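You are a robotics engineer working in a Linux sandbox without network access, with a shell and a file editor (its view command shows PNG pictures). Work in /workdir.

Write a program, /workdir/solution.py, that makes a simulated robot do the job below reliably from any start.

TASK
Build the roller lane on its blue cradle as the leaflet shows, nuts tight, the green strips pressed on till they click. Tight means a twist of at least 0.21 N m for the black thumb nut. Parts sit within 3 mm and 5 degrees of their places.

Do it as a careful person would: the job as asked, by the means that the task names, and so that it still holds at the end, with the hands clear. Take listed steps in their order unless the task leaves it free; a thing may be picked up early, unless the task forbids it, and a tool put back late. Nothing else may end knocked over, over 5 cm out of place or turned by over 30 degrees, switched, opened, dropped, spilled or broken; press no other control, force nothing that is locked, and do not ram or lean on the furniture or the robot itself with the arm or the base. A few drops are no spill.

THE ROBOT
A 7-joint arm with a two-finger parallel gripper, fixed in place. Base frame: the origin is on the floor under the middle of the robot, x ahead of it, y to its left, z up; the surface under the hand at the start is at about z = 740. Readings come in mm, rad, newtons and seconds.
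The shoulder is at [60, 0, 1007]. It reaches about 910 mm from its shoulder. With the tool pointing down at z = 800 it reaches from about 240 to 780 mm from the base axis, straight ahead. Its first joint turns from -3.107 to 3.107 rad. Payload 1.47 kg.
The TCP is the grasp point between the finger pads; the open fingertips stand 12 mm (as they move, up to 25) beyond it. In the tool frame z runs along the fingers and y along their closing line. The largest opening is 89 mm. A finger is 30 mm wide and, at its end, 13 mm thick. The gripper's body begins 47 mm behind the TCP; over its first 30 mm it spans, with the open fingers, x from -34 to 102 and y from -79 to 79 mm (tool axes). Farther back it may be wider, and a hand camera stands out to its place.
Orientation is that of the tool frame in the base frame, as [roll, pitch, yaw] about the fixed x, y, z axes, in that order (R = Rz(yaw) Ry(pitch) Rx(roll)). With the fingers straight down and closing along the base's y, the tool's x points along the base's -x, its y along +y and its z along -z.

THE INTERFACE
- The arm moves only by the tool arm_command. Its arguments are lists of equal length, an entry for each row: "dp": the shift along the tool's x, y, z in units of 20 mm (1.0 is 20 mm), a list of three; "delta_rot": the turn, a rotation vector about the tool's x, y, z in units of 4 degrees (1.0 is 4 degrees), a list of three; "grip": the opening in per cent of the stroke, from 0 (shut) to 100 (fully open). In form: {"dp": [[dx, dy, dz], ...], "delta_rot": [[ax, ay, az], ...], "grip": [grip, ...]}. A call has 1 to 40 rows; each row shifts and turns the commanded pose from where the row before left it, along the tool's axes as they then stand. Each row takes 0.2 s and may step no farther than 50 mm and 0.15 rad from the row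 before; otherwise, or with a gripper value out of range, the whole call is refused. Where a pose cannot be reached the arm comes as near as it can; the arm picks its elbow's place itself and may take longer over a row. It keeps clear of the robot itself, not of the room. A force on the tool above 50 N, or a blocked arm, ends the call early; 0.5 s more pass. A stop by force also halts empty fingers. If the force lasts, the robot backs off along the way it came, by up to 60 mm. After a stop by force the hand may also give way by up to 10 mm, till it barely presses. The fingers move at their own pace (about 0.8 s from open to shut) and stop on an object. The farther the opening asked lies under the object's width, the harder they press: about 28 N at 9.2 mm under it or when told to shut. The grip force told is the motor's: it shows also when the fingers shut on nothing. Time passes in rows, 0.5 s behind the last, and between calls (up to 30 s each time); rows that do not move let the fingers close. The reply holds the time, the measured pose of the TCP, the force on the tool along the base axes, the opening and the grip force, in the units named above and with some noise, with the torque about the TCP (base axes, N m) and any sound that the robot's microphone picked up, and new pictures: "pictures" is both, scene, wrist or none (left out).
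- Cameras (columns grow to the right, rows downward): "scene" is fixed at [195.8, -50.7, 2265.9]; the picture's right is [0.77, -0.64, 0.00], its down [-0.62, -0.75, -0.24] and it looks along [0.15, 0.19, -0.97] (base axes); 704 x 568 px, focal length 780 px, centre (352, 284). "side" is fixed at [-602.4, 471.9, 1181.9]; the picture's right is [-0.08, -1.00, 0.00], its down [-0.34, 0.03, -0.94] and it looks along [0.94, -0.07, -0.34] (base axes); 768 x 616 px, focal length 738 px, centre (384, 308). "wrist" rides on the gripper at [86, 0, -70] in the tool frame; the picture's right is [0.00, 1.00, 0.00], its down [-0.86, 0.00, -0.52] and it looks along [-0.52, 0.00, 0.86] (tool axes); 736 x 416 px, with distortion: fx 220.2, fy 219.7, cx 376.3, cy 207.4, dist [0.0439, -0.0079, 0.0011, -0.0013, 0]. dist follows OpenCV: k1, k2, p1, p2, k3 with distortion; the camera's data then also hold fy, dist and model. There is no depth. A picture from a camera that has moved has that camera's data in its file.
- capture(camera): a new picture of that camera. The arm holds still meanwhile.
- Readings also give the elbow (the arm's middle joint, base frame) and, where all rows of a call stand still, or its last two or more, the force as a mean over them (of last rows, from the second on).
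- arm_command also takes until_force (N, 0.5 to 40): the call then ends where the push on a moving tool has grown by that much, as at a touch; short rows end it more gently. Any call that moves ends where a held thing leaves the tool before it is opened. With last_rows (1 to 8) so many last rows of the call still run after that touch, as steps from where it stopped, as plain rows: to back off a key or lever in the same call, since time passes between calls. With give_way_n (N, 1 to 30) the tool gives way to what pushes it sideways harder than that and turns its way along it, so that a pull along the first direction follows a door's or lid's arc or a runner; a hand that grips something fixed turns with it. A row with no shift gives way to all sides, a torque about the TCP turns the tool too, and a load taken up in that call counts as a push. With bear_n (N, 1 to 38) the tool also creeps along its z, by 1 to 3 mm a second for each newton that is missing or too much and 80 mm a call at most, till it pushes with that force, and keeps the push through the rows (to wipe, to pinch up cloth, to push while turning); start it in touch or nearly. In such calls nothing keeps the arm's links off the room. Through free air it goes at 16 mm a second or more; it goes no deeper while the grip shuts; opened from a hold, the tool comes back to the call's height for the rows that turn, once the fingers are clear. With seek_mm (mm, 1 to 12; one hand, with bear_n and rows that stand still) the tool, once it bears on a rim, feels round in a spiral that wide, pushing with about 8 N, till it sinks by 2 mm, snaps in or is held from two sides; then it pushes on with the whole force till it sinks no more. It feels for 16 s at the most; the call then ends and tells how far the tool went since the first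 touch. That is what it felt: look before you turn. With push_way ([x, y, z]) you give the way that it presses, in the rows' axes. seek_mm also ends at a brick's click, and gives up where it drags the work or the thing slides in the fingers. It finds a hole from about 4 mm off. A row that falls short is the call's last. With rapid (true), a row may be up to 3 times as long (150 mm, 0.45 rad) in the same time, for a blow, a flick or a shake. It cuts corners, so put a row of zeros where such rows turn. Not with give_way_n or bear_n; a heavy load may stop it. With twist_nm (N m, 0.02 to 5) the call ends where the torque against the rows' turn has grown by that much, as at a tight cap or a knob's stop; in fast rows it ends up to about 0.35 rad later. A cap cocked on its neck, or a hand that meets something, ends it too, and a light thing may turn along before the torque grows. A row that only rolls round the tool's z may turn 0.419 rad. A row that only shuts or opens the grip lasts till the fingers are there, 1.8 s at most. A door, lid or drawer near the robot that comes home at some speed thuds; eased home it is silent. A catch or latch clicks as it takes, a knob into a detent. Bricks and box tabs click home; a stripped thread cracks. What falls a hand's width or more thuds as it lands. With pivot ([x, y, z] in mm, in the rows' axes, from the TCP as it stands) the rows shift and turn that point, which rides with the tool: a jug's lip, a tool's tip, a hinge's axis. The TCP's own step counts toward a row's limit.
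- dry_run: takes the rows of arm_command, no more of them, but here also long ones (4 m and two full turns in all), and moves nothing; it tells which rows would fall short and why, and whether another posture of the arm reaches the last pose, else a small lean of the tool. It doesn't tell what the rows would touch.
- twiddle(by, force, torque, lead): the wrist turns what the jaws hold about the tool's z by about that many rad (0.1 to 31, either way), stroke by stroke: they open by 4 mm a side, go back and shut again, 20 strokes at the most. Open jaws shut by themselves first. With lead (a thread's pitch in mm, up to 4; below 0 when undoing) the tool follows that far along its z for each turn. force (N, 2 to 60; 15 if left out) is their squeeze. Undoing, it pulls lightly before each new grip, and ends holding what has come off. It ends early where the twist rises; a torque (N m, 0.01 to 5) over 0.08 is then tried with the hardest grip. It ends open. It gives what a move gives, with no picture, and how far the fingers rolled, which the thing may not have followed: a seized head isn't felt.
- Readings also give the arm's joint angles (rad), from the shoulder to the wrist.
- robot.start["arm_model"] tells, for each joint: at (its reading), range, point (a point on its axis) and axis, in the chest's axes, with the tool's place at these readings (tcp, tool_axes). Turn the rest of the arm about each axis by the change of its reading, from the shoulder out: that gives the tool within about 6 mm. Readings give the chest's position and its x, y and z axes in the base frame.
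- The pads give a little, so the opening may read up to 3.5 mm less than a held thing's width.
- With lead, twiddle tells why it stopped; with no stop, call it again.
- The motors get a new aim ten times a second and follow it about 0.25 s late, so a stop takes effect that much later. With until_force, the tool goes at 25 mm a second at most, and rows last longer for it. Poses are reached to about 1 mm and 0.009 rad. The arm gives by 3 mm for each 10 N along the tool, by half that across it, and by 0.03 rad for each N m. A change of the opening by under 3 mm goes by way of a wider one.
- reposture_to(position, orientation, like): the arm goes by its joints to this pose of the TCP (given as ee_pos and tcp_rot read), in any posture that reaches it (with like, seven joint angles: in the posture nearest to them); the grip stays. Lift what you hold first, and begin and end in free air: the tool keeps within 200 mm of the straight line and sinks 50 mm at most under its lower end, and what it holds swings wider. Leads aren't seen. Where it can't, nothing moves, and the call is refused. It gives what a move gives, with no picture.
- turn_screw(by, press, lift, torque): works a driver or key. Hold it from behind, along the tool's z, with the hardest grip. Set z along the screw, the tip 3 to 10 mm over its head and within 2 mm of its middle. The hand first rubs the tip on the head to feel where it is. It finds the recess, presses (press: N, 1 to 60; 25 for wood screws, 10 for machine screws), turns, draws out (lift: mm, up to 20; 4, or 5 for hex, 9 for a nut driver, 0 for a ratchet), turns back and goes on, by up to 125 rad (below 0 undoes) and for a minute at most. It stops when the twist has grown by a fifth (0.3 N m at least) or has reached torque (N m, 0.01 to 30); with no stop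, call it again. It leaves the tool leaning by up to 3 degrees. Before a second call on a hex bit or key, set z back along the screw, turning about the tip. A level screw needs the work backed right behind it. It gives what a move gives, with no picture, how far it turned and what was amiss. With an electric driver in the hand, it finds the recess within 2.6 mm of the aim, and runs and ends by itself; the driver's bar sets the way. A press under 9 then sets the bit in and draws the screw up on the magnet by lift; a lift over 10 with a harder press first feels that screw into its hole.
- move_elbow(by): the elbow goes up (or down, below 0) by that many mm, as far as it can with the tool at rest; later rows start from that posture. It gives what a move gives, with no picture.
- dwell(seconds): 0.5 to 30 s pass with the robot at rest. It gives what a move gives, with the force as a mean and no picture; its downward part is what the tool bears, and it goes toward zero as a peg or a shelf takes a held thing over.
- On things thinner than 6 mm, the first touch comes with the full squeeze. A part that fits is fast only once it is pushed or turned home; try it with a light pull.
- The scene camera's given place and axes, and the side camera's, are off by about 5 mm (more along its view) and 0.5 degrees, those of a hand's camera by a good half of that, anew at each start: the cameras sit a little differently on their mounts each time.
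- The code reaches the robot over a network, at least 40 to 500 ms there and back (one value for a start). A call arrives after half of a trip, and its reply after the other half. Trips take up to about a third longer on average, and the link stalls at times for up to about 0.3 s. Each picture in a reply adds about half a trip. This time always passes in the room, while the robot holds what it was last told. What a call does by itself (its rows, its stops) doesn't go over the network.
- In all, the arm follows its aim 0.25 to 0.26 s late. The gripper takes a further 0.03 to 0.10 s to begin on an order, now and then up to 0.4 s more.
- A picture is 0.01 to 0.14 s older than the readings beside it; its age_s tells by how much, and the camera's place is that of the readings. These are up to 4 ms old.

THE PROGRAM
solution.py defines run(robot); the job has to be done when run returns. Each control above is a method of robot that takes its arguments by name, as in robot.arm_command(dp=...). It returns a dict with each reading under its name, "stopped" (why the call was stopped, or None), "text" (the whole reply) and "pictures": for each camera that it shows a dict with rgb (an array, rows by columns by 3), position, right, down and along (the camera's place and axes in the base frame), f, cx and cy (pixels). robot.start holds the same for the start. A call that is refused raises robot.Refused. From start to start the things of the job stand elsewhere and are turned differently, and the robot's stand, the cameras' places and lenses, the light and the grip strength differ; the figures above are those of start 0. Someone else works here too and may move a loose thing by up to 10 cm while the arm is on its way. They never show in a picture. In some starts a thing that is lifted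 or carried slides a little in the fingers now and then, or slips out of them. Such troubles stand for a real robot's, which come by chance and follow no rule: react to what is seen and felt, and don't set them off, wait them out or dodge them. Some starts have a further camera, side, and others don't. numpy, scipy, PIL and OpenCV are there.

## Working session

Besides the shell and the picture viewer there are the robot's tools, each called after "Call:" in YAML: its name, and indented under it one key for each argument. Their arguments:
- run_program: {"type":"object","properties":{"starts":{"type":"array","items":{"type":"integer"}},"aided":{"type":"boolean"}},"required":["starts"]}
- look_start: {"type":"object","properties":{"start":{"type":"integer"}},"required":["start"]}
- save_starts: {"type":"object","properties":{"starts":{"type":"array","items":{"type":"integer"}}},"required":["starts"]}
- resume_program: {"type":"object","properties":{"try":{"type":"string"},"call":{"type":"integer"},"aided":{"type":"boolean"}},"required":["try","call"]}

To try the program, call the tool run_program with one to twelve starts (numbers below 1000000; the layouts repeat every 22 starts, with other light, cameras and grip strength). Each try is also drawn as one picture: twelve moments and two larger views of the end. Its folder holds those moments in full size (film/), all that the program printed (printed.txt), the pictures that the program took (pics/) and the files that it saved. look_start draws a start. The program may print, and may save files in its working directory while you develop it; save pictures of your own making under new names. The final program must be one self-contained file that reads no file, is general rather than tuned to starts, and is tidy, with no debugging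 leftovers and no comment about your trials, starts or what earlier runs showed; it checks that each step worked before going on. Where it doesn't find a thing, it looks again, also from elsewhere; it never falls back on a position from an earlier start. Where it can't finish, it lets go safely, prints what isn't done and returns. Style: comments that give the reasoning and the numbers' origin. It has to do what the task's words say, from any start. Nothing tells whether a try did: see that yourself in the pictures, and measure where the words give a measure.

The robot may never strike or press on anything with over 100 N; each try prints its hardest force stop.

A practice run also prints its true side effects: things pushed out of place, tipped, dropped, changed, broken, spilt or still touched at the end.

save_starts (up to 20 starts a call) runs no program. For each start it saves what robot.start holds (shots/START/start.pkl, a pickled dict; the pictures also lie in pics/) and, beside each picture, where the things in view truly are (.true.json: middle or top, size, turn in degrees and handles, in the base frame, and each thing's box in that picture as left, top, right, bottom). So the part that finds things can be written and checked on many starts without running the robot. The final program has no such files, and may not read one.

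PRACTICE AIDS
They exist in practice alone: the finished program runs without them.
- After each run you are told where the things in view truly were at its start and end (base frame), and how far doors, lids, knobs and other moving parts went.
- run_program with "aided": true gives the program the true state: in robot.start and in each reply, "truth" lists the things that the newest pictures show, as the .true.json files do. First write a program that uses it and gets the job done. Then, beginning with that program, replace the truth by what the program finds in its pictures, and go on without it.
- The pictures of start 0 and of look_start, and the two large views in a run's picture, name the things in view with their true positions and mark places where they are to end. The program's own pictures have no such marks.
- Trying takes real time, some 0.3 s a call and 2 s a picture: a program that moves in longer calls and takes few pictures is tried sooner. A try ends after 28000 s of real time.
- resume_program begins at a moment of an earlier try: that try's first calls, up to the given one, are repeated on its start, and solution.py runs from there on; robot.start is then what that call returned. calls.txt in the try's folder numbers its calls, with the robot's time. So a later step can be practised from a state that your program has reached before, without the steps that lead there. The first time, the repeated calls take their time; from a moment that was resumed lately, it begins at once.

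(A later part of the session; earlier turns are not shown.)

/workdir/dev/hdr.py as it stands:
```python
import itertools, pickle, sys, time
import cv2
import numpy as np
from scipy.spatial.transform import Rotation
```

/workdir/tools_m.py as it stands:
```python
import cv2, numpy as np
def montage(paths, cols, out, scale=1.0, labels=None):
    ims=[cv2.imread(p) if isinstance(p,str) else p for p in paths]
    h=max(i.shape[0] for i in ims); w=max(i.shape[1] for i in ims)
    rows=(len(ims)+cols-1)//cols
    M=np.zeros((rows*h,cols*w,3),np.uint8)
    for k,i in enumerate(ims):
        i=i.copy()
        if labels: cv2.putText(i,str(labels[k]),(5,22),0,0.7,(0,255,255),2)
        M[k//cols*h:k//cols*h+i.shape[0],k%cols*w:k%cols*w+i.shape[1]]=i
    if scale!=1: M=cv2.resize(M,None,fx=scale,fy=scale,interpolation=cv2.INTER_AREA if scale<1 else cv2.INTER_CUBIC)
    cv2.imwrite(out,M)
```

```bash
cd /workdir; cat dev/arm1.py; cat dev/meas.py; cat dev/t4.py
```

```text
class Arm:
    def __init__(s,robot):
        s.robot=robot; s.kin=Kinematics(robot.start); s.grip=100; s.note(robot.start); s.aim=s.pose.copy(); s.views=[]
    def note(s,r):
        s.r=r; s.pose=frame(r['ee_pos'],Rotation.from_euler('xyz',r['tcp_rot']).as_matrix()); s.width=r['width']
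    def show(s,tag):
        r=s.r; d=inv(s.aim)@s.pose
        extra=[l for l in r['text'].split('\n') if l.split(':')[0] not in ('t','ee_pos','tcp_rot','contact_force','torque','width','gripper_force','joint angles','elbow','chest position','chest axes',"joints allow a turn about the tool's z of")]
        print(f"{r['t']:.1f} {tag} p={r['ee_pos']} e={d[:3,3].round(1)} {np.degrees(Rotation.from_matrix(d[:3,:3]).as_rotvec()).round(2)} F={r['contact_force']} M={r['torque']} w={r['width']} g={r['gripper_force']} q7={r['joint angles'][6]}",extra)
    def move(s,T,step=40,turn=8,width=None,hold=0,tag='move',**kw):
        if width is not None: s.grip=float(np.clip(width/STROKE*100,0,100))
        D=inv(s.aim)@T; rv=Rotation.from_matrix(D[:3,:3]).as_rotvec()
        n=int(min(40-hold,max(1,np.ceil(max(np.linalg.norm(D[:3,3])/step,np.degrees(np.linalg.norm(rv))/turn)))))
        dp=[(Rotation.from_rotvec(rv*i/n).as_matrix().T@D[:3,3]/n/20).tolist() for i in range(n)]+[[0,0,0]]*hold
        dr=[(np.degrees(rv)/n/4).tolist()]*n+[[0,0,0]]*hold
        a0=s.aim
        s.note(s.robot.arm_command(dp=dp,delta_rot=dr,grip=[s.grip]*len(dp),**kw))
        s.aim=T.copy()
        if s.r['stopped']:
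            u=unit(T[:3,3]-a0[:3,3]); s.aim[:3,3]=a0[:3,3]+u*(u@(s.pose[:3,3]-a0[:3,3]))
        if 'bear_n' in kw: s.aim[:3,3]=s.pose[:3,3]
        s.show(tag); return s.r['stopped']
    def jaws(s,w): s.move(s.aim,width=w,tag='jaws')
    def swing(s,T):
        q=s.kin.solve(T)
        s.note(s.robot.reposture_to(position=T[:3,3].tolist(),orientation=Rotation.from_matrix(T[:3,:3]).as_euler('xyz').tolist(),like=q.tolist()))
        s.aim=T.copy(); s.show('swing')
    def travel(s,T,z=880):
        if s.aim[2,3]<z: s.move(lifted(s.aim,z-s.aim[2,3]),step=20)
        s.swing(lifted(T,max(0,z-T[2,3])))
    def reach(s,T,slow=6):
        s.move(lifted(T,slow),step=20); s.move(T,step=1)
    def dwell(s,t=1):
        s.note(s.robot.dwell(seconds=t)); s.show('dwell')
    def look(s,tag=''):
        v=s.robot.capture(camera='wrist')
        s.views.append(dict(tag=tag,p=s.pose[:3,3],R=s.pose[:3,:3],w=s.width,pic=v['pictures']['wrist']))
        pickle.dump(s.views,open('views.pkl','wb'))
    def best(s,*Ts):
        c=[(abs(q[6]),i) for i,q in enumerate(map(s.kin.solve,Ts)) if q is not None]
        return Ts[min(c)[1]]
C=frame((360.4,262.1,740))@spin(2,-44.96)
G=lambda x,y,z,f: hand_down((x,y,z),f)
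exec(open('dev/hdr.py').read()); exec(open('src/10_geom.py').read())
from scipy.optimize import least_squares
from tools_m import montage
from scipy.spatial import cKDTree
cv2.setNumThreads(1)
MODE=dict(sil=False,zmin=None,ch=None)
def tip(w): return 25.2-52.6+np.sqrt(52.6**2-((w-20)/2)**2)
class View:
    def __init__(s,v):
        p=v['pic']; s.pic=p; s.rgb=p['rgb'].astype(np.float32)
        s.given=frame(p['position'],Rotation.from_matrix(np.array([p['right'],p['down'],p['along']]).T).as_matrix())
        s.tool=frame(v['p'],v['R']); s.w=v['w']
        g=np.zeros(s.rgb.shape[:2],np.uint8)
        cv2.fillPoly(g,[np.array([[262,246],[288,246],[298,296],[250,390],[500,390],[452,296],[462,246],[490,246],[560,330],[680,416],[70,416],[190,330]])],1)
        s.mask=g
    def cam(s,m): return nudged(s.given,m)
    def project(s,X,m,K=np.zeros(5)):
        p=s.pic; Y=apply(inv(s.cam(m)),X)
        x,y=Y[...,0]/Y[...,2],Y[...,1]/Y[...,2]; r=x*x+y*y; k1,k2,p1,p2,k3=p['dist']
        g=1+(k1+K[3])*r+(k2+K[4])*r*r
        u=x*g+2*p1*x*y+p2*(r+2*x*x); w=y*g+p1*(r+2*y*y)+2*p2*x*y
        o=np.stack([u*(p['f']+K[0])+p['cx']+K[1],w*(p['fy']+K[0])+p['cy']+K[2]],-1); o[(r>4)|(Y[...,2]<5)]=-99
        return o
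def search(v,uv,n,L):
    s=np.arange(-L-1,L+1.01,0.25)
    pts=(uv[:,None]+n[:,None]*s[None,:,None]).astype(np.float32)
    I=cv2.remap(v.rgb,pts[...,0],pts[...,1],cv2.INTER_CUBIC)
    if MODE['ch'] is not None: I=MODE['ch'](I)
    g=np.linalg.norm(I[:,4:]-I[:,:-4],axis=2); s=s[2:-2]
    k=(g*np.exp(-0.5*(s/L)**2))[:,2:-2].argmax(1)+2; i=np.arange(len(k))
    for _ in range(2):
        k=np.clip(k+(g[i,np.minimum(k+1,len(s)-1)]>g[i,k])*1-(g[i,k-1]>g[i,k])*1,2,len(s)-3)
    a,b,c=g[i,k-2],g[i,k],g[i,k+2]
    off=np.clip(0.5*(a-c)/np.minimum(a-2*b+c,-1e-6),-1,1)*0.5
    ok=(b>8)&(b>=a)&(b>=c)
    return s[k]+off,ok,b
def fit(views,build,par,free,m,K=np.zeros(5),freem=False,freeK=False,Ls=(5,4,3,2,1.5,1.5),maxd=260,pr=True):
    """par: dict incl. x,y,z,yaw"""
    par=dict(par); m=m.copy();K=K.copy()
    def T(par): return frame((par['x'],par['y'],par['z']))@spin(2,par['yaw'])@spin(1,par.get('pitch',0))
    for L in Ls:
        sh=build(par); rows=[];R=[];W=[];VI=[]
        shs={}
        for k in free:
            q=dict(par);q[k]+=1e-3; shs[k]=(build(q) if k not in('x','y','z','yaw','pitch') else sh,T(q))
        for vi,v in enumerate(views):
            eye=apply(inv(T(par)),v.cam(m)[:3,3])
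            P,Tn,O,sil=sh.seen_edges(eye)
            X=apply(T(par),P); uv=v.project(X,m,K); t=v.project(apply(T(par),P+0.1*Tn),m,K)-uv
            n=unit(np.c_[t[:,1],-t[:,0]])
            ok=(uv[:,0]>8)&(uv[:,0]<728)&(uv[:,1]>8)&(uv[:,1]<408)&(np.linalg.norm(P-eye,axis=1)<maxd)
            ok[ok]&=v.mask[uv[ok,1].astype(int),uv[ok,0].astype(int)]==0
            # drop edges with a parallel neighbour
            if ok.sum()<5: continue
            pr_=cKDTree(uv[ok]).query_pairs(6,output_type='ndarray'); idx=np.flatnonzero(ok); a_,b_=idx[pr_[:,0]],idx[pr_[:,1]]
            d3=P[a_]-P[b_]; off3=np.linalg.norm(d3-(d3*Tn[a_]).sum(1)[:,None]*Tn[a_],axis=1)
            hit=(np.abs(((uv[a_]-uv[b_])*n[a_]).sum(1))<2.6)&(np.abs((n[a_]*n[b_]).sum(1))>0.9)&(off3>1.2)
            near=np.zeros(len(P),bool); near[a_[hit]]=True; near[b_[hit]]=True
            if MODE['sil']: ok&=sil
            if MODE['zmin'] is not None: ok&=P[:,2]>MODE['zmin']
            ok&=~near
            if ok.sum()<5: continue
            s,good,b=search(v,uv[ok],n[ok],L)
            J=[]
            bad=False
            for k in free:
                sh2,T2=shs[k]; P2=sh2.seen_edges(eye)[0] if sh2 is not sh else P
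                if len(P2)!=len(P):
                    dd,ii=cKDTree(P2).query(P); P2=np.where(dd[:,None]<0.01,P2[ii],P)
                J.append(((v.project(apply(T2,P2),m,K)-uv)*n).sum(1)[ok]/1e-3)
            if freem:
                for k in range(6):
                    e=1e-3 if k<3 else 1e-5; m2=m.copy();m2[k]+=e
                    J.append(((v.project(X,m2,K)-uv)*n).sum(1)[ok]/e)
            if freeK:
                for k in range(5):
                    K2=K.copy();K2[k]+=1e-5
                    J.append(((v.project(X,m,K2)-uv)*n).sum(1)[ok]/1e-5)
            rows.append(np.array(J).T[good]);R.append(s[good]);W.append(np.minimum(b[good]/40,1));VI+= [vi]*good.sum()
        J=np.vstack(rows);r=np.concatenate(R);w0=np.concatenate(W);d=np.zeros(J.shape[1])
        for it in range(12):
            e=r-J@d; w=w0/(1+(e/(L*0.25))**2)**2
            H=J.T@(J*w[:,None])+1e-2*np.eye(len(d)); d=np.linalg.solve(H,J.T@(w*r))
        for i,k in enumerate(free): par[k]+=d[i]
        i=len(free)
        if freem: m+=d[i:i+6]; i+=6
        if freeK: K+=d[i:]
    sd=np.sqrt(np.diag(np.linalg.inv(H)))*0.3
    if pr:
        print('n',len(r),'mad',np.median(np.abs(e)).round(3),' '.join(f'{k}={par[k]:.2f}({sd[i]:.2f})' for i,k in enumerate(free)))
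        if pr==2: print('per view',[round(float(np.median(np.abs(e[np.array(VI)==i]))),2) for i in sorted(set(VI))])
        if freem: print('mount',m[:3].round(2),np.degrees(m[3:]).round(3),'K',K.round(4))
    return par,m,K
def overlay(v,sh,T,m,s=3,K=np.zeros(5),crop=True):
    eye=apply(inv(T),v.cam(m)[:3,3]); P,Tn,O,sil=sh.seen_edges(eye); uv=v.project(apply(T,P),m,K)
    im=cv2.resize((255*(v.rgb[...,::-1]/255)**0.75).astype(np.uint8),None,fx=s,fy=s,interpolation=cv2.INTER_CUBIC)
    q=((uv+0.5)*s-0.5)
    for (x,y),o in zip(q,sil): cv2.circle(im,(int(x*16),int(y*16)),16,(0,255,255) if o else (255,0,255),-1,cv2.LINE_AA,4)
    if crop:
        q=q[(uv>0).all(1)&(uv[:,0]<736)&(uv[:,1]<416)]
        lo=np.maximum(q.min(0)-30,0).astype(int);hi=(q.max(0)+30).astype(int); im=im[lo[1]:hi[1],lo[0]:hi[0]]
    return im
def TT(par): return frame((par['x'],par['y'],par['z']))@spin(2,par['yaw'])@spin(1,par.get('pitch',0))
def camera_at(p,facing,lean):
    T=hand_down((0,0,0),facing,lean); T[:3,3]=np.array(p)-T[:3,:3]@[86,0,-70]; return T
def run(robot):
    a=Arm(robot); a.show=lambda t:None
    cr=[t for t in robot.start['truth'] if 'cradle' in t['name']]
    C=frame((*cr[0]['centre'][:2],740))@spin(2,cr[0]['yaw'])@shift(x=-37)
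    S=a.kin.shoulder; b0=heading(C[:3,3]-S); V=[]
    def go(T,tag):
        if a.kin.solve(T) is None: print('no ik',tag); return
        a.swing(T); r=robot.capture(camera='wrist')
        V.append(dict(tag=tag,p=a.pose[:3,3],R=a.pose[:3,:3],w=a.width,pic=r['pictures']['wrist'],truth=r.get('truth'),t=a.r['t']))
    a.move(lifted(a.aim,max(0,1060-a.aim[2,3])),width=0)
    for r,h,lean,bs in [(400,330,15,(-60,-30,0,30,60)),(660,380,22,(50,25,0,-25,-50))]:
        for b in bs:
            b+=b0; go(camera_at((S[0]+r*np.cos(np.radians(b)),S[1]+r*np.sin(np.radians(b)),740+h),b+180,lean),'survey')
    for dy,lean,d in [(-130,0,200),(-70,25,230),(0,-10,200),(70,25,230),(130,0,200)]:
        T=hand_down((0,0,0),b0+180+dy,lean); w=T[:3,:3]@[-np.sin(0.25),0,np.cos(0.25)]
        go(camera_at(apply(C,[20,0,16])-d*w,b0+180+dy,lean),'calib')
    pickle.dump(dict(start={k:v for k,v in robot.start.items()},views=V),open('views.pkl','wb'))
    print('t',a.r['t'])
```

```bash
cd /workdir; cat dev/t2.py; cat dev/col.py; cat dev/hm.py; cat tools_m.py; cat lay.py; cat dev/model0.py | head -20; cat dev/reach.py
```

```text
def tr(a,name,near):
    v=a.robot.capture(camera='wrist')
    a.views.append(dict(tag=name,p=a.pose[:3,3],R=a.pose[:3,:3],w=a.width,pic=v['pictures']['wrist']))
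    for t in v.get('truth',[]):
        if np.linalg.norm(np.array(t['centre'][:2])-near[:2])<45: print('   truth',name,t['name'],t['centre'],t['yaw'],t['tilt'],t['foot_top_z'])
def roll(a,rad,dz=0,step=0.41,**kw):
    n=int(np.ceil(abs(rad)/step))
    r=a.robot.arm_command(dp=[[0,0,dz/n/20]]*n,delta_rot=[[0,0,np.degrees(rad/n)/4]]*n,grip=[a.grip]*n,**kw)
    a.note(r); a.aim=a.aim@shift(z=dz)@spin(2,np.degrees(rad)); a.show('roll'); return r['stopped']
def run(robot):
    robot.start.setdefault('arm_model',MODEL0)
    a=Arm(robot)
    dst=C@shift(100,-79,19)
    A=hand_down((430,73,798.5),190); B=hand_down(apply(dst,[0,0,58.5]),200)
    a.jaws(46); a.travel(A); tr(a,'nut',A[:3,3]); a.reach(A); a.jaws(0)
    a.move(lifted(a.aim,20),step=5)
    a.travel(B); a.reach(lifted(B,19)); tr(a,'nut over',B[:3,3])
    a.move(lifted(B,-2),step=1,until_force=4); a.dwell(); tr(a,'nut down',B[:3,3])
    a.jaws(38); tr(a,'nut let go',B[:3,3])
    roll(a,-2.6-a.r['joint angles'][6])
    for k in range(5):
        a.jaws(0); roll(a,5.2,dz=5.2/6.283*1.25,twist_nm=0.1); tr(a,'turned',B[:3,3]); a.jaws(38); tr(a,'open',B[:3,3]); roll(a,-5.2)
    a.move(lifted(a.aim,40),step=10)
    # rollers
    for k,(x,y,z,yaw) in enumerate([(298,518,762,45),(233,583,762,45),(70,427,751,136)]):
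        src=frame((x,y,z))@spin(2,yaw); dst=C@shift(-140+40*k,0,37)@spin(2,90)
        g=[G(0,0,17.5,0),G(0,0,17.5,180)]
        S=a.best(*[src@x for x in g]); D=a.best(*[dst@x for x in g])
        a.jaws(34); a.travel(S); a.reach(S); tr(a,'roller before',S[:3,3]); a.jaws(0)
        a.move(lifted(a.aim,25),step=5); a.dwell(); tr(a,'roller held',S[:3,3])
        D=D@shift(x=[0,1.5,-3][k])
        a.travel(D); a.reach(lifted(D,20)); tr(a,'roller over',D[:3,3]); a.dwell()
        a.move(lifted(D,-2),step=1,until_force=4); a.dwell(); tr(a,'roller down',D[:3,3]); print('above seat',a.pose[2,3]-D[2,3])
        a.jaws(28); a.move(lifted(a.aim,50),step=10); tr(a,'roller left',D[:3,3])
    for k,(x,y,yaw) in enumerate([(762,77,49),(755,-68,-125)]):
        src=frame((x,y,740))@spin(2,yaw); dst=C@shift(0,[49.5,-49.5][k],44)
        g=[G(0,0,34,0),G(0,0,34,180)]
        S=a.best(*[src@x for x in g]); D=a.best(*[dst@x for x in g])
        a.jaws(26); a.travel(S); a.reach(S); tr(a,'strip before',S[:3,3]); a.jaws(0)
        a.move(lifted(a.aim,25),step=5); a.dwell(); tr(a,'strip held',S[:3,3])
        a.travel(D); a.reach(lifted(D,10)); tr(a,'strip over',D[:3,3]); a.dwell()
        a.move(lifted(D,-2),step=1,until_force=4); a.dwell(); tr(a,'strip down',D[:3,3]); print('above seat',a.pose[2,3]-D[2,3])
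        for i in range(9):
            a.move(lifted(a.aim,-1.5),step=0.75,hold=2); print('above seat',a.pose[2,3]-D[2,3])
            if a.r['contact_force'][2]>36: break
        tr(a,'strip pressed',D[:3,3])
        a.jaws(20); a.move(lifted(a.aim,50),step=10); tr(a,'strip left',D[:3,3])
    src=frame((584,134,749))@spin(2,-46); dst=C@shift(178.6,0,7.5)
    g=[G(0,0,76,90),G(0,0,76,270)]
    S=a.best(*[src@x for x in g]); D=a.best(*[dst@x for x in g])
    a.jaws(30); a.travel(S); a.reach(S); tr(a,'stop before',S[:3,3]); a.jaws(0)
    a.move(lifted(a.aim,45),step=5); a.dwell(); tr(a,'stop held',S[:3,3])
    a.travel(D); a.reach(lifted(D,25)); tr(a,'stop over',D[:3,3]); a.dwell()
    a.move(lifted(D,-4),step=1,until_force=5); a.dwell(); tr(a,'stop down',D[:3,3]); print('above seat',a.pose[2,3]-D[2,3])
    for i in range(3):
        a.move(lifted(a.aim,-1.5),step=0.75,hold=2); print('above seat',a.pose[2,3]-D[2,3])
    a.jaws(24); a.move(lifted(a.aim,50),step=10); tr(a,'stop left',D[:3,3])
    pickle.dump(a.views,open('views.pkl','wb'))
exec(open('dev/meas.py').read())
import glob
S={'cradle':(Shape('b',boxes=[(-116,-84,-96,96,0,16),(84,116,-96,96,0,16),(-84,84,14,36,0,14)]),lambda t:shift(x=-37,z=-17)),
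'rail':(Shape('w',boxes=[(-160,160,-31,-28,0,18),(-160,160,-28,15,0,3)]),lambda t:shift(y=8,z=-17)),
'white':(Shape('w',cylinders=[(0,(0,0,0),11,-43,43)]),lambda t:shift()),
'red':(Shape('w',cylinders=[(0,(0,0,0),11,-43,43)]),lambda t:shift()),
'stop':(Shape('w',boxes=[(-7,7,-42,42,24,66)]),lambda t:shift(z=-33)),
'strip':(Shape('w',boxes=[(-160,160,-5,5,0,22)]),lambda t:shift(z=-11)),
'nut':(Shape('w',cylinders=[(2,(0,0,0),15,30,44)]),lambda t:shift(z=-22))}
TR=Shape('t',boxes=[(-95,95,-135,135,0,9)])
col=dict(cradle=(255,80,0),rail=(200,200,120),white=(255,255,255),red=(0,0,255),stop=(0,255,255),strip=(0,255,0),nut=(255,0,255),bench=(40,90,160),tray=(120,200,255))
plots=[np.zeros((600,600,3),np.uint8) for _ in range(2)]
def mask(v,sh,T):
    m=np.zeros(v.rgb.shape[:2],np.uint8)
    for c in sh.corners:
        X=apply(T,c)
        if len(c)==8: X=np.vstack([X[:4]+(X[4:]-X[:4])*s for s in np.linspace(0,1,9)])
        uv=v.project(X,np.zeros(6))
        if (uv<-90).any(): continue
        cv2.fillConvexPoly(m,cv2.convexHull(uv.astype(np.int32)),1)
    return m
for f in sorted(glob.glob('runs/011_*/views.pkl')):
    D=pickle.load(open(f,'rb')); th=D['start']['truth']; bs=[]; acc={k:[] for k in col}
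    Ct=frame(th[0]['centre'])@spin(2,th[0]['yaw'])@shift(x=-37,z=-17)
    for v in map(View,D['views']):
        I=v.rgb+3; L=np.log(I); a,b=L[...,0]-L[...,1],L[...,2]-L[...,1]
        ok=(a>0.15)&(a<0.8)&(b<-0.1)&(b>-1.0)&(I[...,0]>50)
        H,ea,eb=np.histogram2d(a[ok],b[ok],bins=(33,45),range=((0.15,0.8),(-1,-0.1))); H=cv2.GaussianBlur(H,(0,0),1.5); i,j=np.unravel_index(H.argmax(),H.shape)
        sel=ok&(abs(a-ea[i]-0.01)<0.05)&(abs(b-eb[j]-0.01)<0.07); B=np.median(I[sel],axis=0); bs.append([np.log(B[0]/B[1]),np.log(B[2]/B[1]),B[1]])
        F=np.dstack([a,b,np.log(I.mean(2)/B.mean())]); free=np.ones(a.shape,bool); free[235:]=0
        used=np.zeros(a.shape,np.uint8)
        for t in th:
            k=[k for k in S if k in t['name']][0]; m=mask(v,S[k][0],frame(t['centre'])@spin(2,t['yaw'])@S[k][1](t)); used|=m
            acc[k].append(F[(cv2.erode(m,np.ones((5,5)))>0)&free])
        used=cv2.dilate(used,np.ones((9,9)))>0
        acc['tray'].append(F[(cv2.erode(mask(v,TR,Ct@shift(-295,65)),np.ones((15,15)))>0)&free&~used][::10])
        acc['bench'].append(F[(mask(v,Shape('b',boxes=[(-170,480,-130,290,-1,0)]),Ct)>0)&free&~used][::20])
    bs=np.array(bs); print(f[5:17],'bench a,b,G',np.median(bs,0).round(2),'sd',bs.std(0).round(2),'white',np.median(np.vstack(acc['white']),0).round(2),'nut',np.median(np.vstack(acc['nut']),0).round(2),'tray',np.median(np.vstack(acc['tray']),0).round(2))
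    for k in ['bench','tray']+list(S):
        X=np.vstack(acc[k]); X=X[np.random.choice(len(X),250)]-np.r_[np.median(bs,0)[:2]-[0.38,-0.38],0]
        for x in X:
            cv2.circle(plots[0],(int(250+x[0]*150),int(200-x[1]*150)),1,col[k],-1)
            cv2.circle(plots[1],(int(250+(x[0]-x[1])*120),int(200-x[2]*120)),1,col[k],-1)
for p,s in zip(plots,(150,120)):
    for g in np.arange(-3,3,0.5):
        cv2.line(p,(int(250+g*s),0),(int(250+g*s),600),(60,60,60) if g else (120,120,120)); cv2.line(p,(0,int(200-g*s)),(600,int(200-g*s)),(60,60,60) if g else (120,120,120))
montage(plots,2,'tmp/a.png',1.4)
exec(open('dev/meas.py').read())
V=pickle.load(open('runs/008_start0/views.pkl','rb')); W=pickle.load(open('runs/006_start0/views.pkl','rb')); D=pickle.load(open('runs/011_start4/views.pkl','rb'))['views']
def boxes(w):
    h,t=w/2,tip(w)
    return [(-15,15,h,h+7.5,t-17,t),(-15,15,h,h+13,t-42,t-17),(-16,16,h-2,h+22,t-52,t-34),(-16,16,max(h-12,0),h*0.6+36,-60,t-50),(-36,36,0,52,-150,-47)]
ims=[]
for v in (D[9],V[15],V[0],W[46]):
    w=v['w']; v=View(v); im=cv2.resize((255*(v.rgb[...,::-1]/255)**0.45).astype(np.uint8),None,fx=2,fy=2)
    for b,c in zip(boxes(w),[(0,255,255),(0,255,0),(255,0,255),(255,255,0),(0,0,255)]):
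        for s in (1,):
            sh=Shape('',boxes=[b],step=1.); P=sh.edges[:,:3]*[1,s,1]
            for x,y in v.project(apply(v.tool,P),np.zeros(6)): cv2.circle(im,(int(2*x),int(2*y)),1,c,-1)
    ims.append(im[420:,300:1250])
montage(ims,2,'tmp/a.png')
import cv2, numpy as np
def montage(paths, cols, out, scale=1.0, labels=None):
    ims=[cv2.imread(p) if isinstance(p,str) else p for p in paths]
    h=max(i.shape[0] for i in ims); w=max(i.shape[1] for i in ims)
    rows=(len(ims)+cols-1)//cols
    M=np.zeros((rows*h,cols*w,3),np.uint8)
    for k,i in enumerate(ims):
        i=i.copy()
        if labels: cv2.putText(i,str(labels[k]),(5,22),0,0.7,(0,255,255),2)
        M[k//cols*h:k//cols*h+i.shape[0],k%cols*w:k%cols*w+i.shape[1]]=i
    if scale!=1: M=cv2.resize(M,None,fx=scale,fy=scale,interpolation=cv2.INTER_AREA if scale<1 else cv2.INTER_CUBIC)
    cv2.imwrite(out,M)
import pickle,json,numpy as np
def truth(i):
    th={}
    for c in ['scene','wrist','side']:
        try: L=json.load(open(f'shots/{i}/pics/000_{c}.true.json'))['things']
        except FileNotFoundError: continue
        for t in L: th[(t['name'],tuple(t['centre']))]=t
    return list(th.values())
if __name__=='__main__':
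  for i in range(22):
    th=truth(i)
    cr=[t for t in th if 'cradle' in t['name']][0]
    a=np.radians(cr['yaw']);R=np.array([[np.cos(a),np.sin(a)],[-np.sin(a),np.cos(a)]])
    print(i,'base',R@(-np.array(cr['centre'][:2])).round())
    s=''
    for t in sorted(th,key=lambda t:t['name']):
        p=R@(np.array(t['centre'][:2])-cr['centre'][:2])
        if 'cradle' in t['name']: continue
        s+=f" {t['name'].split()[0][:3]}({p[0]:.0f},{p[1]:.0f},{t['centre'][2]-740:.0f},{(t['yaw']-cr['yaw']+180)%360-180:.0f})"
    print(s)
MODEL0={'at': [1.2877, -0.56426, -0.67963, 2.17206, -0.3461, 1.43518, -2.40419], 'range': [[-3.05433, 3.05433], [-2.02458, 2.05949], [-3.05433, 3.05433], [-0.05236, 3.15905], [-3.05433, 3.05433], [-1.65806, 3.10669], [-3.05433, 3.05433]], 'point': [[60.0, 0.0, 0.0], [60.0, 0.0, 0.0], [16.2, -150.4, 247.6], [57.5, -126.5, 269.4], [333.8, 88.8, 295.4], [333.8, 88.8, 295.4], [390.0, 139.8, 198.4]], 'axis': [[0.0, 0.0, 1.0], [-0.9602, 0.2794, 0.0], [-0.1494, -0.5134, 0.845], [-0.5984, 0.7273, 0.3361], [0.7336, 0.6661, -0.1351], [-0.6722, 0.7403, -0.0001], [0.0001, 0.0, -1.0]], 'slides': [False, False, False, False, False, False, False], 'tcp': [390.1, 139.8, 48.6], 'tool_axes': [[-1.0, 0.0002, -0.0001], [0.0002, 1.0, 0.0], [0.0001, 0.0, -1.0]]}
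exec(open('dev/hdr.py').read()); exec(open('src/10_geom.py').read()); exec(open('src/30_arm.py').read())
from lay import truth
import sys
def q4ok(k,T): return k.solve(T) is not None
for i in map(int,sys.argv[1:]):
    s=pickle.load(open(f'shots/{i}/start.pkl','rb')); k=Kinematics(s); th=truth(i); out=''
    cr=[t for t in th if 'cradle' in t['name']][0]
    for t in th:
        c=np.array(t['centre']); d=np.linalg.norm(c[:2]-k.shoulder[:2])
        if d<690 or 'cradle' in t['name']: continue
        yaw=t['yaw']+(90 if 'stop' in t['name'] else 0)
        best=None
        for cost,pitch,roll,f in sorted((abs(p)+2*abs(r),p,r,f) for p in range(-60,61,10) for r in range(-24,25,8) for f in (0,180)):
            T=frame(c)@spin(2,yaw+f)@spin(0,roll)@spin(1,180+pitch)@shift(z=-18)
            if (T[:3,2]@unit(c-k.shoulder))<0 and cost>0 and T[:2,2]@(c-k.shoulder)[:2]<0: continue
            if T[:2,2]@(c-k.shoulder)[:2]<-1e-6: continue
            if q4ok(k,T): best=(pitch,roll); break
        rel=(yaw-heading(c-k.shoulder)+90)%180-90
        out+=f" {t['name'].split()[-1][:3]} d{d:.0f} a{rel:.0f} {best};"
    print(i,k.shoulder.round(),cr['centre'][:2],cr['yaw'],out,flush=True)
```

```bash
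cd /workdir; python3 -c "
import pickle,json
s=pickle.load(open('shots/4/start.pkl','rb'))
print(s.keys()); print(s['text']); print({k:(v if k!='rgb' else v.shape) for k,v in s['pictures']['wrist'].items()})
print({k:(v if k!='rgb' else v.shape) for k,v in s['pictures']['scene'].items()})
d=pickle.load(open('runs/011_start4/views.pkl','rb'))
for t in d['start']['truth']: print(t)
print(d['views'][3]['truth'])
print([v['t'] for v in d['views']])
"; ls runs
```

```text
dict_keys(['stopped', 'text', 't', 'ee_pos', 'tcp_rot', 'contact_force', 'torque', 'width', 'gripper_force', 'joint angles', 'elbow', 'chest position', 'chest axes', 'pictures', 'arm_model'])
t: 0.0
ee_pos: [244.4, 459.7, 1000.4]
tcp_rot: [-3.141, 0.0, -3.141]
contact_force: [-0.3, -0.2, 0.0]
torque: [0.02, 0.0, 0.01]
width: 88.9
gripper_force: 0.1
joint angles: [1.173, 0.065, 0.017, 1.868, -0.002, 1.21, -1.951]
elbow: [86.7, 66.7, 1297.2]
chest position: [0.1, 0.2, 1007.1]
chest axes: [[1.0, 0.0, 0.0], [0.0, 1.0, 0.0], [0.0, 0.0, 1.0]]
{'position': array([ 157.8,  458.8, 1071.1]), 'right': array([-1.0e-04,  1.0e+00, -1.4e-03]), 'down': array([8.555e-01, 8.000e-04, 5.178e-01]), 'along': array([ 0.5178, -0.001 , -0.8555]), 'f': 220.2, 'cx': 376.3, 'cy': 207.4, 'fy': 219.7, 'dist': array([ 0.0439, -0.0079,  0.0011, -0.0013,  0.    ]), 'model': 'radial', 'age_s': 0.044, 'rgb': (416, 736, 3)}
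{'position': array([ 219.5,  421.2, 1886.5]), 'right': array([-0.7217, -0.6922,  0.    ]), 'down': array([-0.6738,  0.7025, -0.2291]), 'along': array([ 0.1586, -0.1653, -0.9734]), 'f': 490.3, 'cx': 352.0, 'cy': 284.0, 'age_s': 0.026, 'rgb': (568, 704, 3)}
{'name': 'blue lane cradle', 'centre': [390.0, 193.0, 757.0], 'size': [306.0, 192.0, 35.0], 'yaw': -90.0, 'tilt': 0, 'foot_top_z': [740.0, 775.0]}
{'name': 'slotted rail', 'centre': [538.0, 195.0, 757.0], 'size': [320.0, 46.0, 34.0], 'yaw': -95.0, 'tilt': 0, 'foot_top_z': [740.0, 774.0]}
{'name': 'slotted rail', 'centre': [634.0, 202.0, 757.0], 'size': [320.0, 46.0, 34.0], 'yaw': -94.0, 'tilt': 0, 'foot_top_z': [740.0, 774.0]}
{'name': 'white roller', 'centre': [410.0, 503.0, 760.0], 'size': [112.0, 22.0, 22.0], 'yaw': 78.0, 'tilt': 0, 'foot_top_z': [749.0, 771.0]}
{'name': 'white roller', 'centre': [383.0, 594.0, 762.0], 'size': [112.0, 22.0, 22.0], 'yaw': 0.0, 'tilt': 0, 'foot_top_z': [751.0, 773.0]}
{'name': 'white roller', 'centre': [287.0, 532.0, 751.0], 'size': [112.0, 22.0, 22.0], 'yaw': -97.0, 'tilt': 8, 'foot_top_z': [739.0, 763.0]}
{'name': 'white roller', 'centre': [651.0, 537.0, 751.0], 'size': [112.0, 22.0, 22.0], 'yaw': -143.0, 'tilt': 8, 'foot_top_z': [739.0, 763.0]}
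{'name': 'red brake roller', 'centre': [490.0, 678.0, 751.0], 'size': [112.0, 22.0, 22.0], 'yaw': -79.0, 'tilt': 8, 'foot_top_z': [739.0, 763.0]}
{'name': 'white roller', 'centre': [388.0, 395.0, 751.0], 'size': [112.0, 22.0, 22.0], 'yaw': -155.0, 'tilt': 8, 'foot_top_z': [739.0, 763.0]}
{'name': 'white roller', 'centre': [332.0, 665.0, 751.0], 'size': [112.0, 22.0, 22.0], 'yaw': -168.0, 'tilt': 8, 'foot_top_z': [739.0, 763.0]}
{'name': 'red brake roller', 'centre': [603.0, 656.0, 751.0], 'size': [112.0, 22.0, 22.0], 'yaw': 110.0, 'tilt': 8, 'foot_top_z': [739.0, 763.0]}
{'name': 'yellow end stop', 'centre': [516.0, -97.0, 782.0], 'size': [14.0, 84.0, 66.0], 'yaw': -114.0, 'tilt': 0, 'foot_top_z': [749.0, 815.0]}
{'name': 'green guide strip', 'centre': [487.0, -244.0, 751.0], 'size': [320.0, 10.0, 22.0], 'yaw': 11.0, 'tilt': 0, 'foot_top_z': [740.0, 762.0]}
{'name': 'green guide strip', 'centre': [472.0, -177.0, 751.0], 'size': [320.0, 10.0, 22.0], 'yaw': -1.0, 'tilt': 0, 'foot_top_z': [740.0, 762.0]}
{'name': 'black thumb nut', 'centre': [350.0, -22.0, 762.0], 'size': [30.0, 30.0, 44.0], 'yaw': -83.0, 'tilt': 0, 'foot_top_z': [740.0, 784.0]}
{'name': 'black thumb nut', 'centre': [436.0, 0.0, 762.0], 'size': [30.0, 30.0, 44.0], 'yaw': -76.0, 'tilt': 0, 'foot_top_z': [740.0, 784.0]}
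[{'name': 'blue lane cradle', 'centre': [390.0, 193.0, 757.0], 'size': [306.0, 192.0, 35.0], 'yaw': -90.0, 'tilt': 0, 'foot_top_z': [740.0, 775.0]}, {'name': 'slotted rail', 'centre': [538.0, 195.0, 757.0], 'size': [320.0, 46.0, 34.0], 'yaw': -95.0, 'tilt': 0, 'foot_top_z': [740.0, 774.0]}, {'name': 'slotted rail', 'centre': [634.0, 202.0, 757.0], 'size': [320.0, 46.0, 34.0], 'yaw': -94.0, 'tilt': 0, 'foot_top_z': [740.0, 774.0]}, {'name': 'white roller', 'centre': [410.0, 503.0, 760.0], 'size': [112.0, 22.0, 22.0], 'yaw': 78.0, 'tilt': 0, 'foot_top_z': [749.0, 771.0]}, {'name': 'white roller', 'centre': [383.0, 594.0, 762.0], 'size': [112.0, 22.0, 22.0], 'yaw': 0.0, 'tilt': 0, 'foot_top_z': [751.0, 773.0]}, {'name': 'white roller', 'centre': [287.0, 532.0, 751.0], 'size': [112.0, 22.0, 22.0], 'yaw': -97.0, 'tilt': 8, 'foot_top_z': [739.0, 763.0]}, {'name': 'white roller', 'centre': [651.0, 537.0, 751.0], 'size': [112.0, 22.0, 22.0], 'yaw': -143.0, 'tilt': 8, 'foot_top_z': [739.0, 763.0]}, {'name': 'red brake roller', 'centre': [490.0, 678.0, 751.0], 'size': [112.0, 22.0, 22.0], 'yaw': -79.0, 'tilt': 8, 'foot_top_z': [739.0, 763.0]}, {'name': 'white roller', 'centre': [388.0, 395.0, 751.0], 'size': [112.0, 22.0, 22.0], 'yaw': -155.0, 'tilt': 8, 'foot_top_z': [739.0, 763.0]}, {'name': 'white roller', 'centre': [332.0, 665.0, 751.0], 'size': [112.0, 22.0, 22.0], 'yaw': -168.0, 'tilt': 8, 'foot_top_z': [739.0, 763.0]}, {'name': 'red brake roller', 'centre': [603.0, 656.0, 751.0], 'size': [112.0, 22.0, 22.0], 'yaw': 110.0, 'tilt': 8, 'foot_top_z': [739.0, 763.0]}, {'name': 'yellow end stop', 'centre': [516.0, -97.0, 782.0], 'size': [14.0, 84.0, 66.0], 'yaw': -114.0, 'tilt': 0, 'foot_top_z': [749.0, 815.0]}, {'name': 'green guide strip', 'centre': [487.0, -244.0, 751.0], 'size':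 [320.0, 10.0, 22.0], 'yaw': 11.0, 'tilt': 0, 'foot_top_z': [740.0, 762.0]}, {'name': 'green guide strip', 'centre': [472.0, -177.0, 751.0], 'size': [320.0, 10.0, 22.0], 'yaw': -1.0, 'tilt': 0, 'foot_top_z': [740.0, 762.0]}, {'name': 'black thumb nut', 'centre': [350.0, -22.0, 762.0], 'size': [30.0, 30.0, 44.0], 'yaw': -83.0, 'tilt': 0, 'foot_top_z': [740.0, 784.0]}, {'name': 'black thumb nut', 'centre': [436.0, 0.0, 762.0], 'size': [30.0, 30.0, 44.0], 'yaw': -76.0, 'tilt': 0, 'foot_top_z': [740.0, 784.0]}]
[4.4, 6.2, 8.0, 9.8, 11.7, 14.7, 16.4, 18.9, 20.5, 23.1, 27.6, 29.4, 32.9, 36.4, 38.2]
003_start0
004_start0
005_start0
006_start0
007_start0
008_start0
010_start0
011_start1
011_start10
011_start11
011_start12
011_start2
011_start3
011_start4
011_start5
011_start6
011_start7
011_start8
011_start9
```

View /workdir/start0/pics/000_side.png

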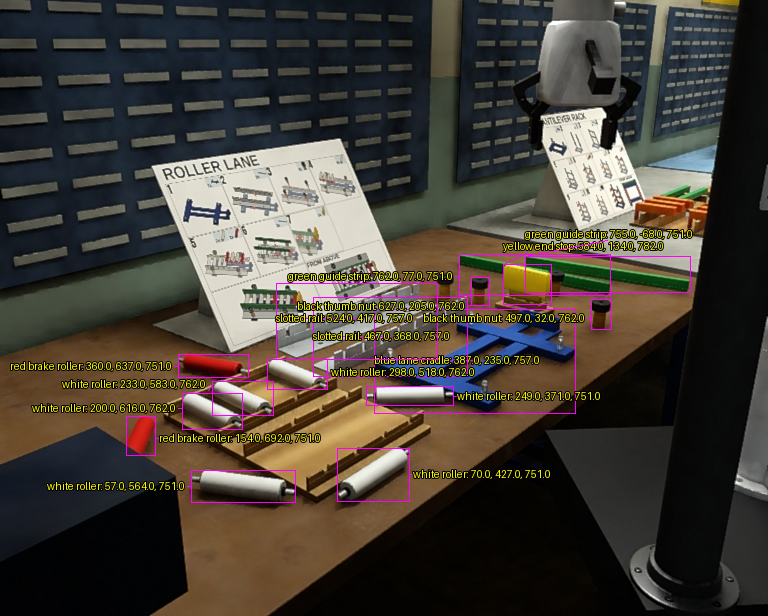

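```bash
cd /workdir; export OMP_NUM_THREADS=1; python3 -c "
import pickle,numpy as np
from tools_m import montage
d=pickle.load(open('runs/011_start4/views.pkl','rb'))
montage([v['pic']['rgb'][...,::-1] for v in d['views']],3,'tmp/a.png',0.85,list(range(15)))
"; python3 lay.py
```

```text
0 base [-107.48023074 -439.8204179 ]
 bla(191,148,22,171) bla(221,-66,22,84) gre(474,46,11,-80) gre(377,153,11,94) red(-488,158,11,45) red(-303,265,11,110) slo(-37,151,17,0) slo(-32,226,17,176) whi(-466,-1,11,118) whi(-360,-88,11,-179) whi(-263,137,22,90) whi(-355,137,22,90) whi(-194,-1,11,-46) whi(-402,137,22,90) yel(211,68,42,-1)
1 base [  -7. -440.]
 bla(230,-55,22,-32) bla(440,50,22,-95) gre(316,92,11,86) gre(372,132,11,95) red(-355,-7,22,90) red(-371,237,11,-7) slo(-58,153,17,-5) slo(-57,231,17,-1) whi(-312,-110,11,3) whi(-474,-34,11,-41) whi(-263,137,22,90) whi(-355,158,20,-10) whi(-195,13,11,-109) whi(-497,137,11,-104) yel(224,52,42,37)
2 base [  -7.77817459 -490.02499936]
 bla(231,8,22,107) bla(246,98,22,-73) gre(475,66,11,80) gre(390,129,11,94) red(-365,-106,11,-175) red(-371,231,11,168) slo(-40,158,17,-4) slo(35,268,17,179) whi(-310,-7,22,90) whi(-489,16,11,148) whi(-264,136,22,90) whi(-199,-24,11,-81) whi(-365,126,20,-18) whi(-477,171,11,-93) yel(246,202,42,-3)
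3 base [-107.48023074 -439.8204179 ]
 bla(462,22,22,149) bla(184,255,22,76) gre(301,164,11,-87) gre(392,98,11,94) red(-491,-9,11,171) red(-247,151,20,4) slo(-5,138,17,-178) slo(-40,223,17,0) whi(-310,-7,22,90) whi(-428,-93,11,175) whi(-206,16,11,-71) whi(-318,257,11,139) whi(-263,-7,22,90) whi(-486,86,11,10) yel(240,173,42,8)
4 base [ 193. -390.]
 bla(215,-40,22,7) bla(193,46,22,14) gre(437,97,11,101) gre(370,82,11,89) red(-485,100,11,11) red(-463,213,11,-160) slo(-2,148,17,-5) slo(-9,244,17,-4) whi(-310,20,20,168) whi(-401,-7,22,90) whi(-339,-103,11,-7) whi(-344,261,11,-53) whi(-202,-2,11,-65) whi(-472,-58,11,-78) yel(290,126,42,-24)
5 base [-107. -340.]
 bla(423,171,22,58) bla(204,8,22,-5) gre(318,152,11,-84) gre(372,35,11,93) red(-278,-94,11,-4) red(-226,119,11,91) slo(-31,158,17,2) slo(-14,261,17,2) whi(-429,-93,11,143) whi(-456,10,16,-8) whi(-263,137,22,90) whi(-302,243,11,-24) whi(-263,-7,22,90) whi(-442,158,17,-156) yel(234,234,42,-10)
6 base [ -57.27564928 -490.02499936]
 bla(188,199,22,116) bla(484,49,22,-11) gre(312,73,11,94) gre(361,78,11,92) red(-348,-48,22,88) red(-296,94,22,88) slo(-44,148,17,3) slo(-187,243,17,-179) whi(-265,-141,11,177) whi(-395,-47,22,88) whi(-251,93,22,88) whi(-343,95,22,88) whi(-463,-16,11,51) whi(-496,166,11,48) yel(214,49,42,-6)
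7 base [  43. -440.]
 bla(229,242,22,174) bla(241,-61,22,112) gre(300,91,11,89) gre(415,95,11,61) red(-332,-39,22,90) red(-287,106,22,90) slo(-33,142,17,1) slo(-84,223,17,5) whi(-286,-38,22,90) whi(-378,-39,22,90) whi(-385,240,11,170) whi(-333,105,22,90) whi(-463,15,11,102) whi(-442,110,16,-171) yel(230,134,42,33)
8 base [-157. -390.]
 bla(194,109,22,-168) bla(228,-64,22,65) gre(328,78,11,94) gre(395,49,11,93) red(-355,-7,22,90) red(-309,137,22,90) slo(-24,149,17,-3) slo(-31,229,17,2) whi(-200,-10,11,-70) whi(-457,5,11,95) whi(-480,190,11,-100) whi(-372,247,11,7) whi(-263,-7,22,90) whi(-401,137,22,90) yel(195,210,42,-4)
9 base [  -7.77817459 -490.02499936]
 bla(245,243,22,70) bla(257,-70,22,-68) gre(310,67,11,92) gre(378,59,11,82) red(-356,-6,22,90) red(-310,137,22,90) slo(-48,153,17,-3) slo(-45,242,17,-7) whi(-310,-7,22,90) whi(-485,163,11,-55) whi(-214,47,11,90) whi(-334,231,11,-167) whi(-291,-101,11,-2) whi(-501,102,11,-179) yel(238,159,42,13)
10 base [  43. -340.]
 bla(276,-88,22,-108) bla(374,27,22,129) gre(495,69,11,75) gre(308,234,11,-88) red(-355,-7,22,90) red(-200,56,11,-68) slo(-46,154,17,-1) slo(-37,229,17,0) whi(-309,-7,22,90) whi(-362,117,20,-10) whi(-263,137,22,90) whi(-244,-99,11,14) whi(-494,-16,11,-124) whi(-499,127,11,-147) yel(187,181,42,-24)
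11 base [-107.48023074 -439.8204179 ]
 bla(205,-8,22,-110) bla(245,109,22,-180) gre(344,206,11,93) gre(434,35,11,-71) red(-284,264,11,-1) red(-467,-42,11,77) slo(-36,159,17,1) slo(-18,228,17,1) whi(-310,-7,22,90) whi(-402,-7,22,90) whi(-326,139,20,12) whi(-407,74,20,-180) whi(-180,-11,11,113) whi(-451,182,11,83) yel(232,205,42,-4)
12 base [-106.77312396 -490.02499936]
 bla(170,135,22,96) bla(251,-46,22,126) gre(465,36,11,-84) gre(358,28,11,91) red(-355,-7,22,90) red(-459,21,16,7) slo(-43,138,17,1) slo(-38,239,17,-175) whi(-308,-7,22,90) whi(-449,-81,11,-97) whi(-444,154,11,-100) whi(-307,134,20,-1) whi(-226,-6,18,-15) whi(-346,258,11,27) yel(241,199,42,20)
13 base [ -57. -390.]
 bla(210,-24,22,88) bla(195,43,22,-102) gre(291,144,11,90) gre(358,39,11,92) red(-477,131,11,67) red(-309,137,22,90) slo(17,165,17,1) slo(-6,238,17,178) whi(-412,-5,20,145) whi(-326,-106,11,19) whi(-263,137,22,90) whi(-355,137,22,90) whi(-192,-57,11,100) whi(-401,137,22,90) yel(236,132,42,3)
14 base [  43. -440.]
 bla(279,-31,22,92) bla(405,96,22,-129) gre(334,59,11,90) gre(366,60,11,90) red(-335,-25,22,94) red(-352,233,11,16) slo(-10,146,17,4) slo(-41,236,17,1) whi(-255,-19,20,-11) whi(-494,110,11,45) whi(-253,125,22,94) whi(-345,118,22,94) whi(-493,-10,11,-3) whi(-391,115,22,94) yel(251,130,42,-33)
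15 base [  76.95632028 -398.55705334]
 bla(193,-36,22,75) bla(231,47,22,6) gre(322,225,11,81) gre(405,143,11,88) red(-415,-98,11,25) red(-316,142,22,93) slo(-18,205,17,2) slo(32,296,17,7) whi(-247,-89,11,34) whi(-474,5,11,148) whi(-270,145,22,93) whi(-318,291,11,93) whi(-490,110,11,-13) whi(-403,255,11,-7) yel(216,196,42,15)
16 base [-156.97770542 -439.8204179 ]
 bla(415,16,22,-100) bla(163,222,22,-14) gre(326,63,11,90) gre(362,62,11,90) red(-240,2,18,-170) red(-274,-115,11,-159) slo(-16,152,17,-1) slo(-37,229,17,0) whi(-322,13,22,90) whi(-479,-11,15,24) whi(-327,276,11,-70) whi(-235,214,11,86) whi(-490,90,11,110) whi(-338,164,20,-179) yel(245,191,42,17)
17 base [ -56.56854249 -439.8204179 ]
 bla(232,-14,22,79) bla(238,305,22,-80) gre(330,55,11,83) gre(441,120,11,-93) red(-355,-7,22,90) red(-308,137,22,90) slo(-37,151,17,0) slo(24,221,17,-177) whi(-481,48,11,-21) whi(-400,-7,22,90) whi(-262,-108,11,-159) whi(-355,137,22,90) whi(-260,-31,20,-171) whi(-317,231,11,8) yel(206,127,42,-1)
18 base [  -7. -440.]
 bla(219,181,22,8) bla(165,176,22,-156) gre(318,60,11,90) gre(387,163,11,-93) red(-355,-7,22,90) red(-309,137,22,90) slo(-51,155,17,1) slo(-10,261,17,3) whi(-217,-27,11,-92) whi(-328,260,11,-116) whi(-263,137,22,90) whi(-355,137,22,90) whi(-472,-33,11,-56) whi(-460,123,11,109) yel(245,83,42,29)
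19 base [ -57.27564928 -539.52247405]
 bla(190,-110,22,-118) bla(243,1,22,119) gre(317,85,11,91) gre(412,118,11,-79) red(-351,6,22,90) red(-305,149,22,90) slo(-28,156,17,-3) slo(-7,238,17,2) whi(-473,-26,11,149) whi(-358,-112,11,170) whi(-259,150,22,90) whi(-499,112,11,31) whi(-189,-53,11,-85) whi(-397,149,22,90) yel(252,165,42,3)
20 base [-107.48023074 -439.8204179 ]
 bla(207,261,22,110) bla(267,-18,22,-23) gre(316,112,11,91) gre(380,59,11,-78) red(-286,-21,20,31) red(-310,137,22,90) slo(-45,146,17,-1) slo(-16,258,17,-169) whi(-295,-112,11,24) whi(-443,66,17,-178) whi(-467,169,11,109) whi(-333,255,11,161) whi(-182,-60,11,91) whi(-453,-46,11,100) yel(206,150,42,15)
21 base [  -7. -390.]
 bla(198,-49,22,-180) bla(248,73,22,-94) gre(340,75,11,91) gre(476,30,11,110) red(-452,-86,11,178) red(-209,52,11,81) slo(-37,151,17,0) slo(-37,229,17,0) whi(-485,140,11,-30) whi(-441,-36,18,11) whi(-263,137,22,90) whi(-269,230,11,8) whi(-232,-84,11,-145) whi(-401,137,22,90) yel(196,191,42,17)
```

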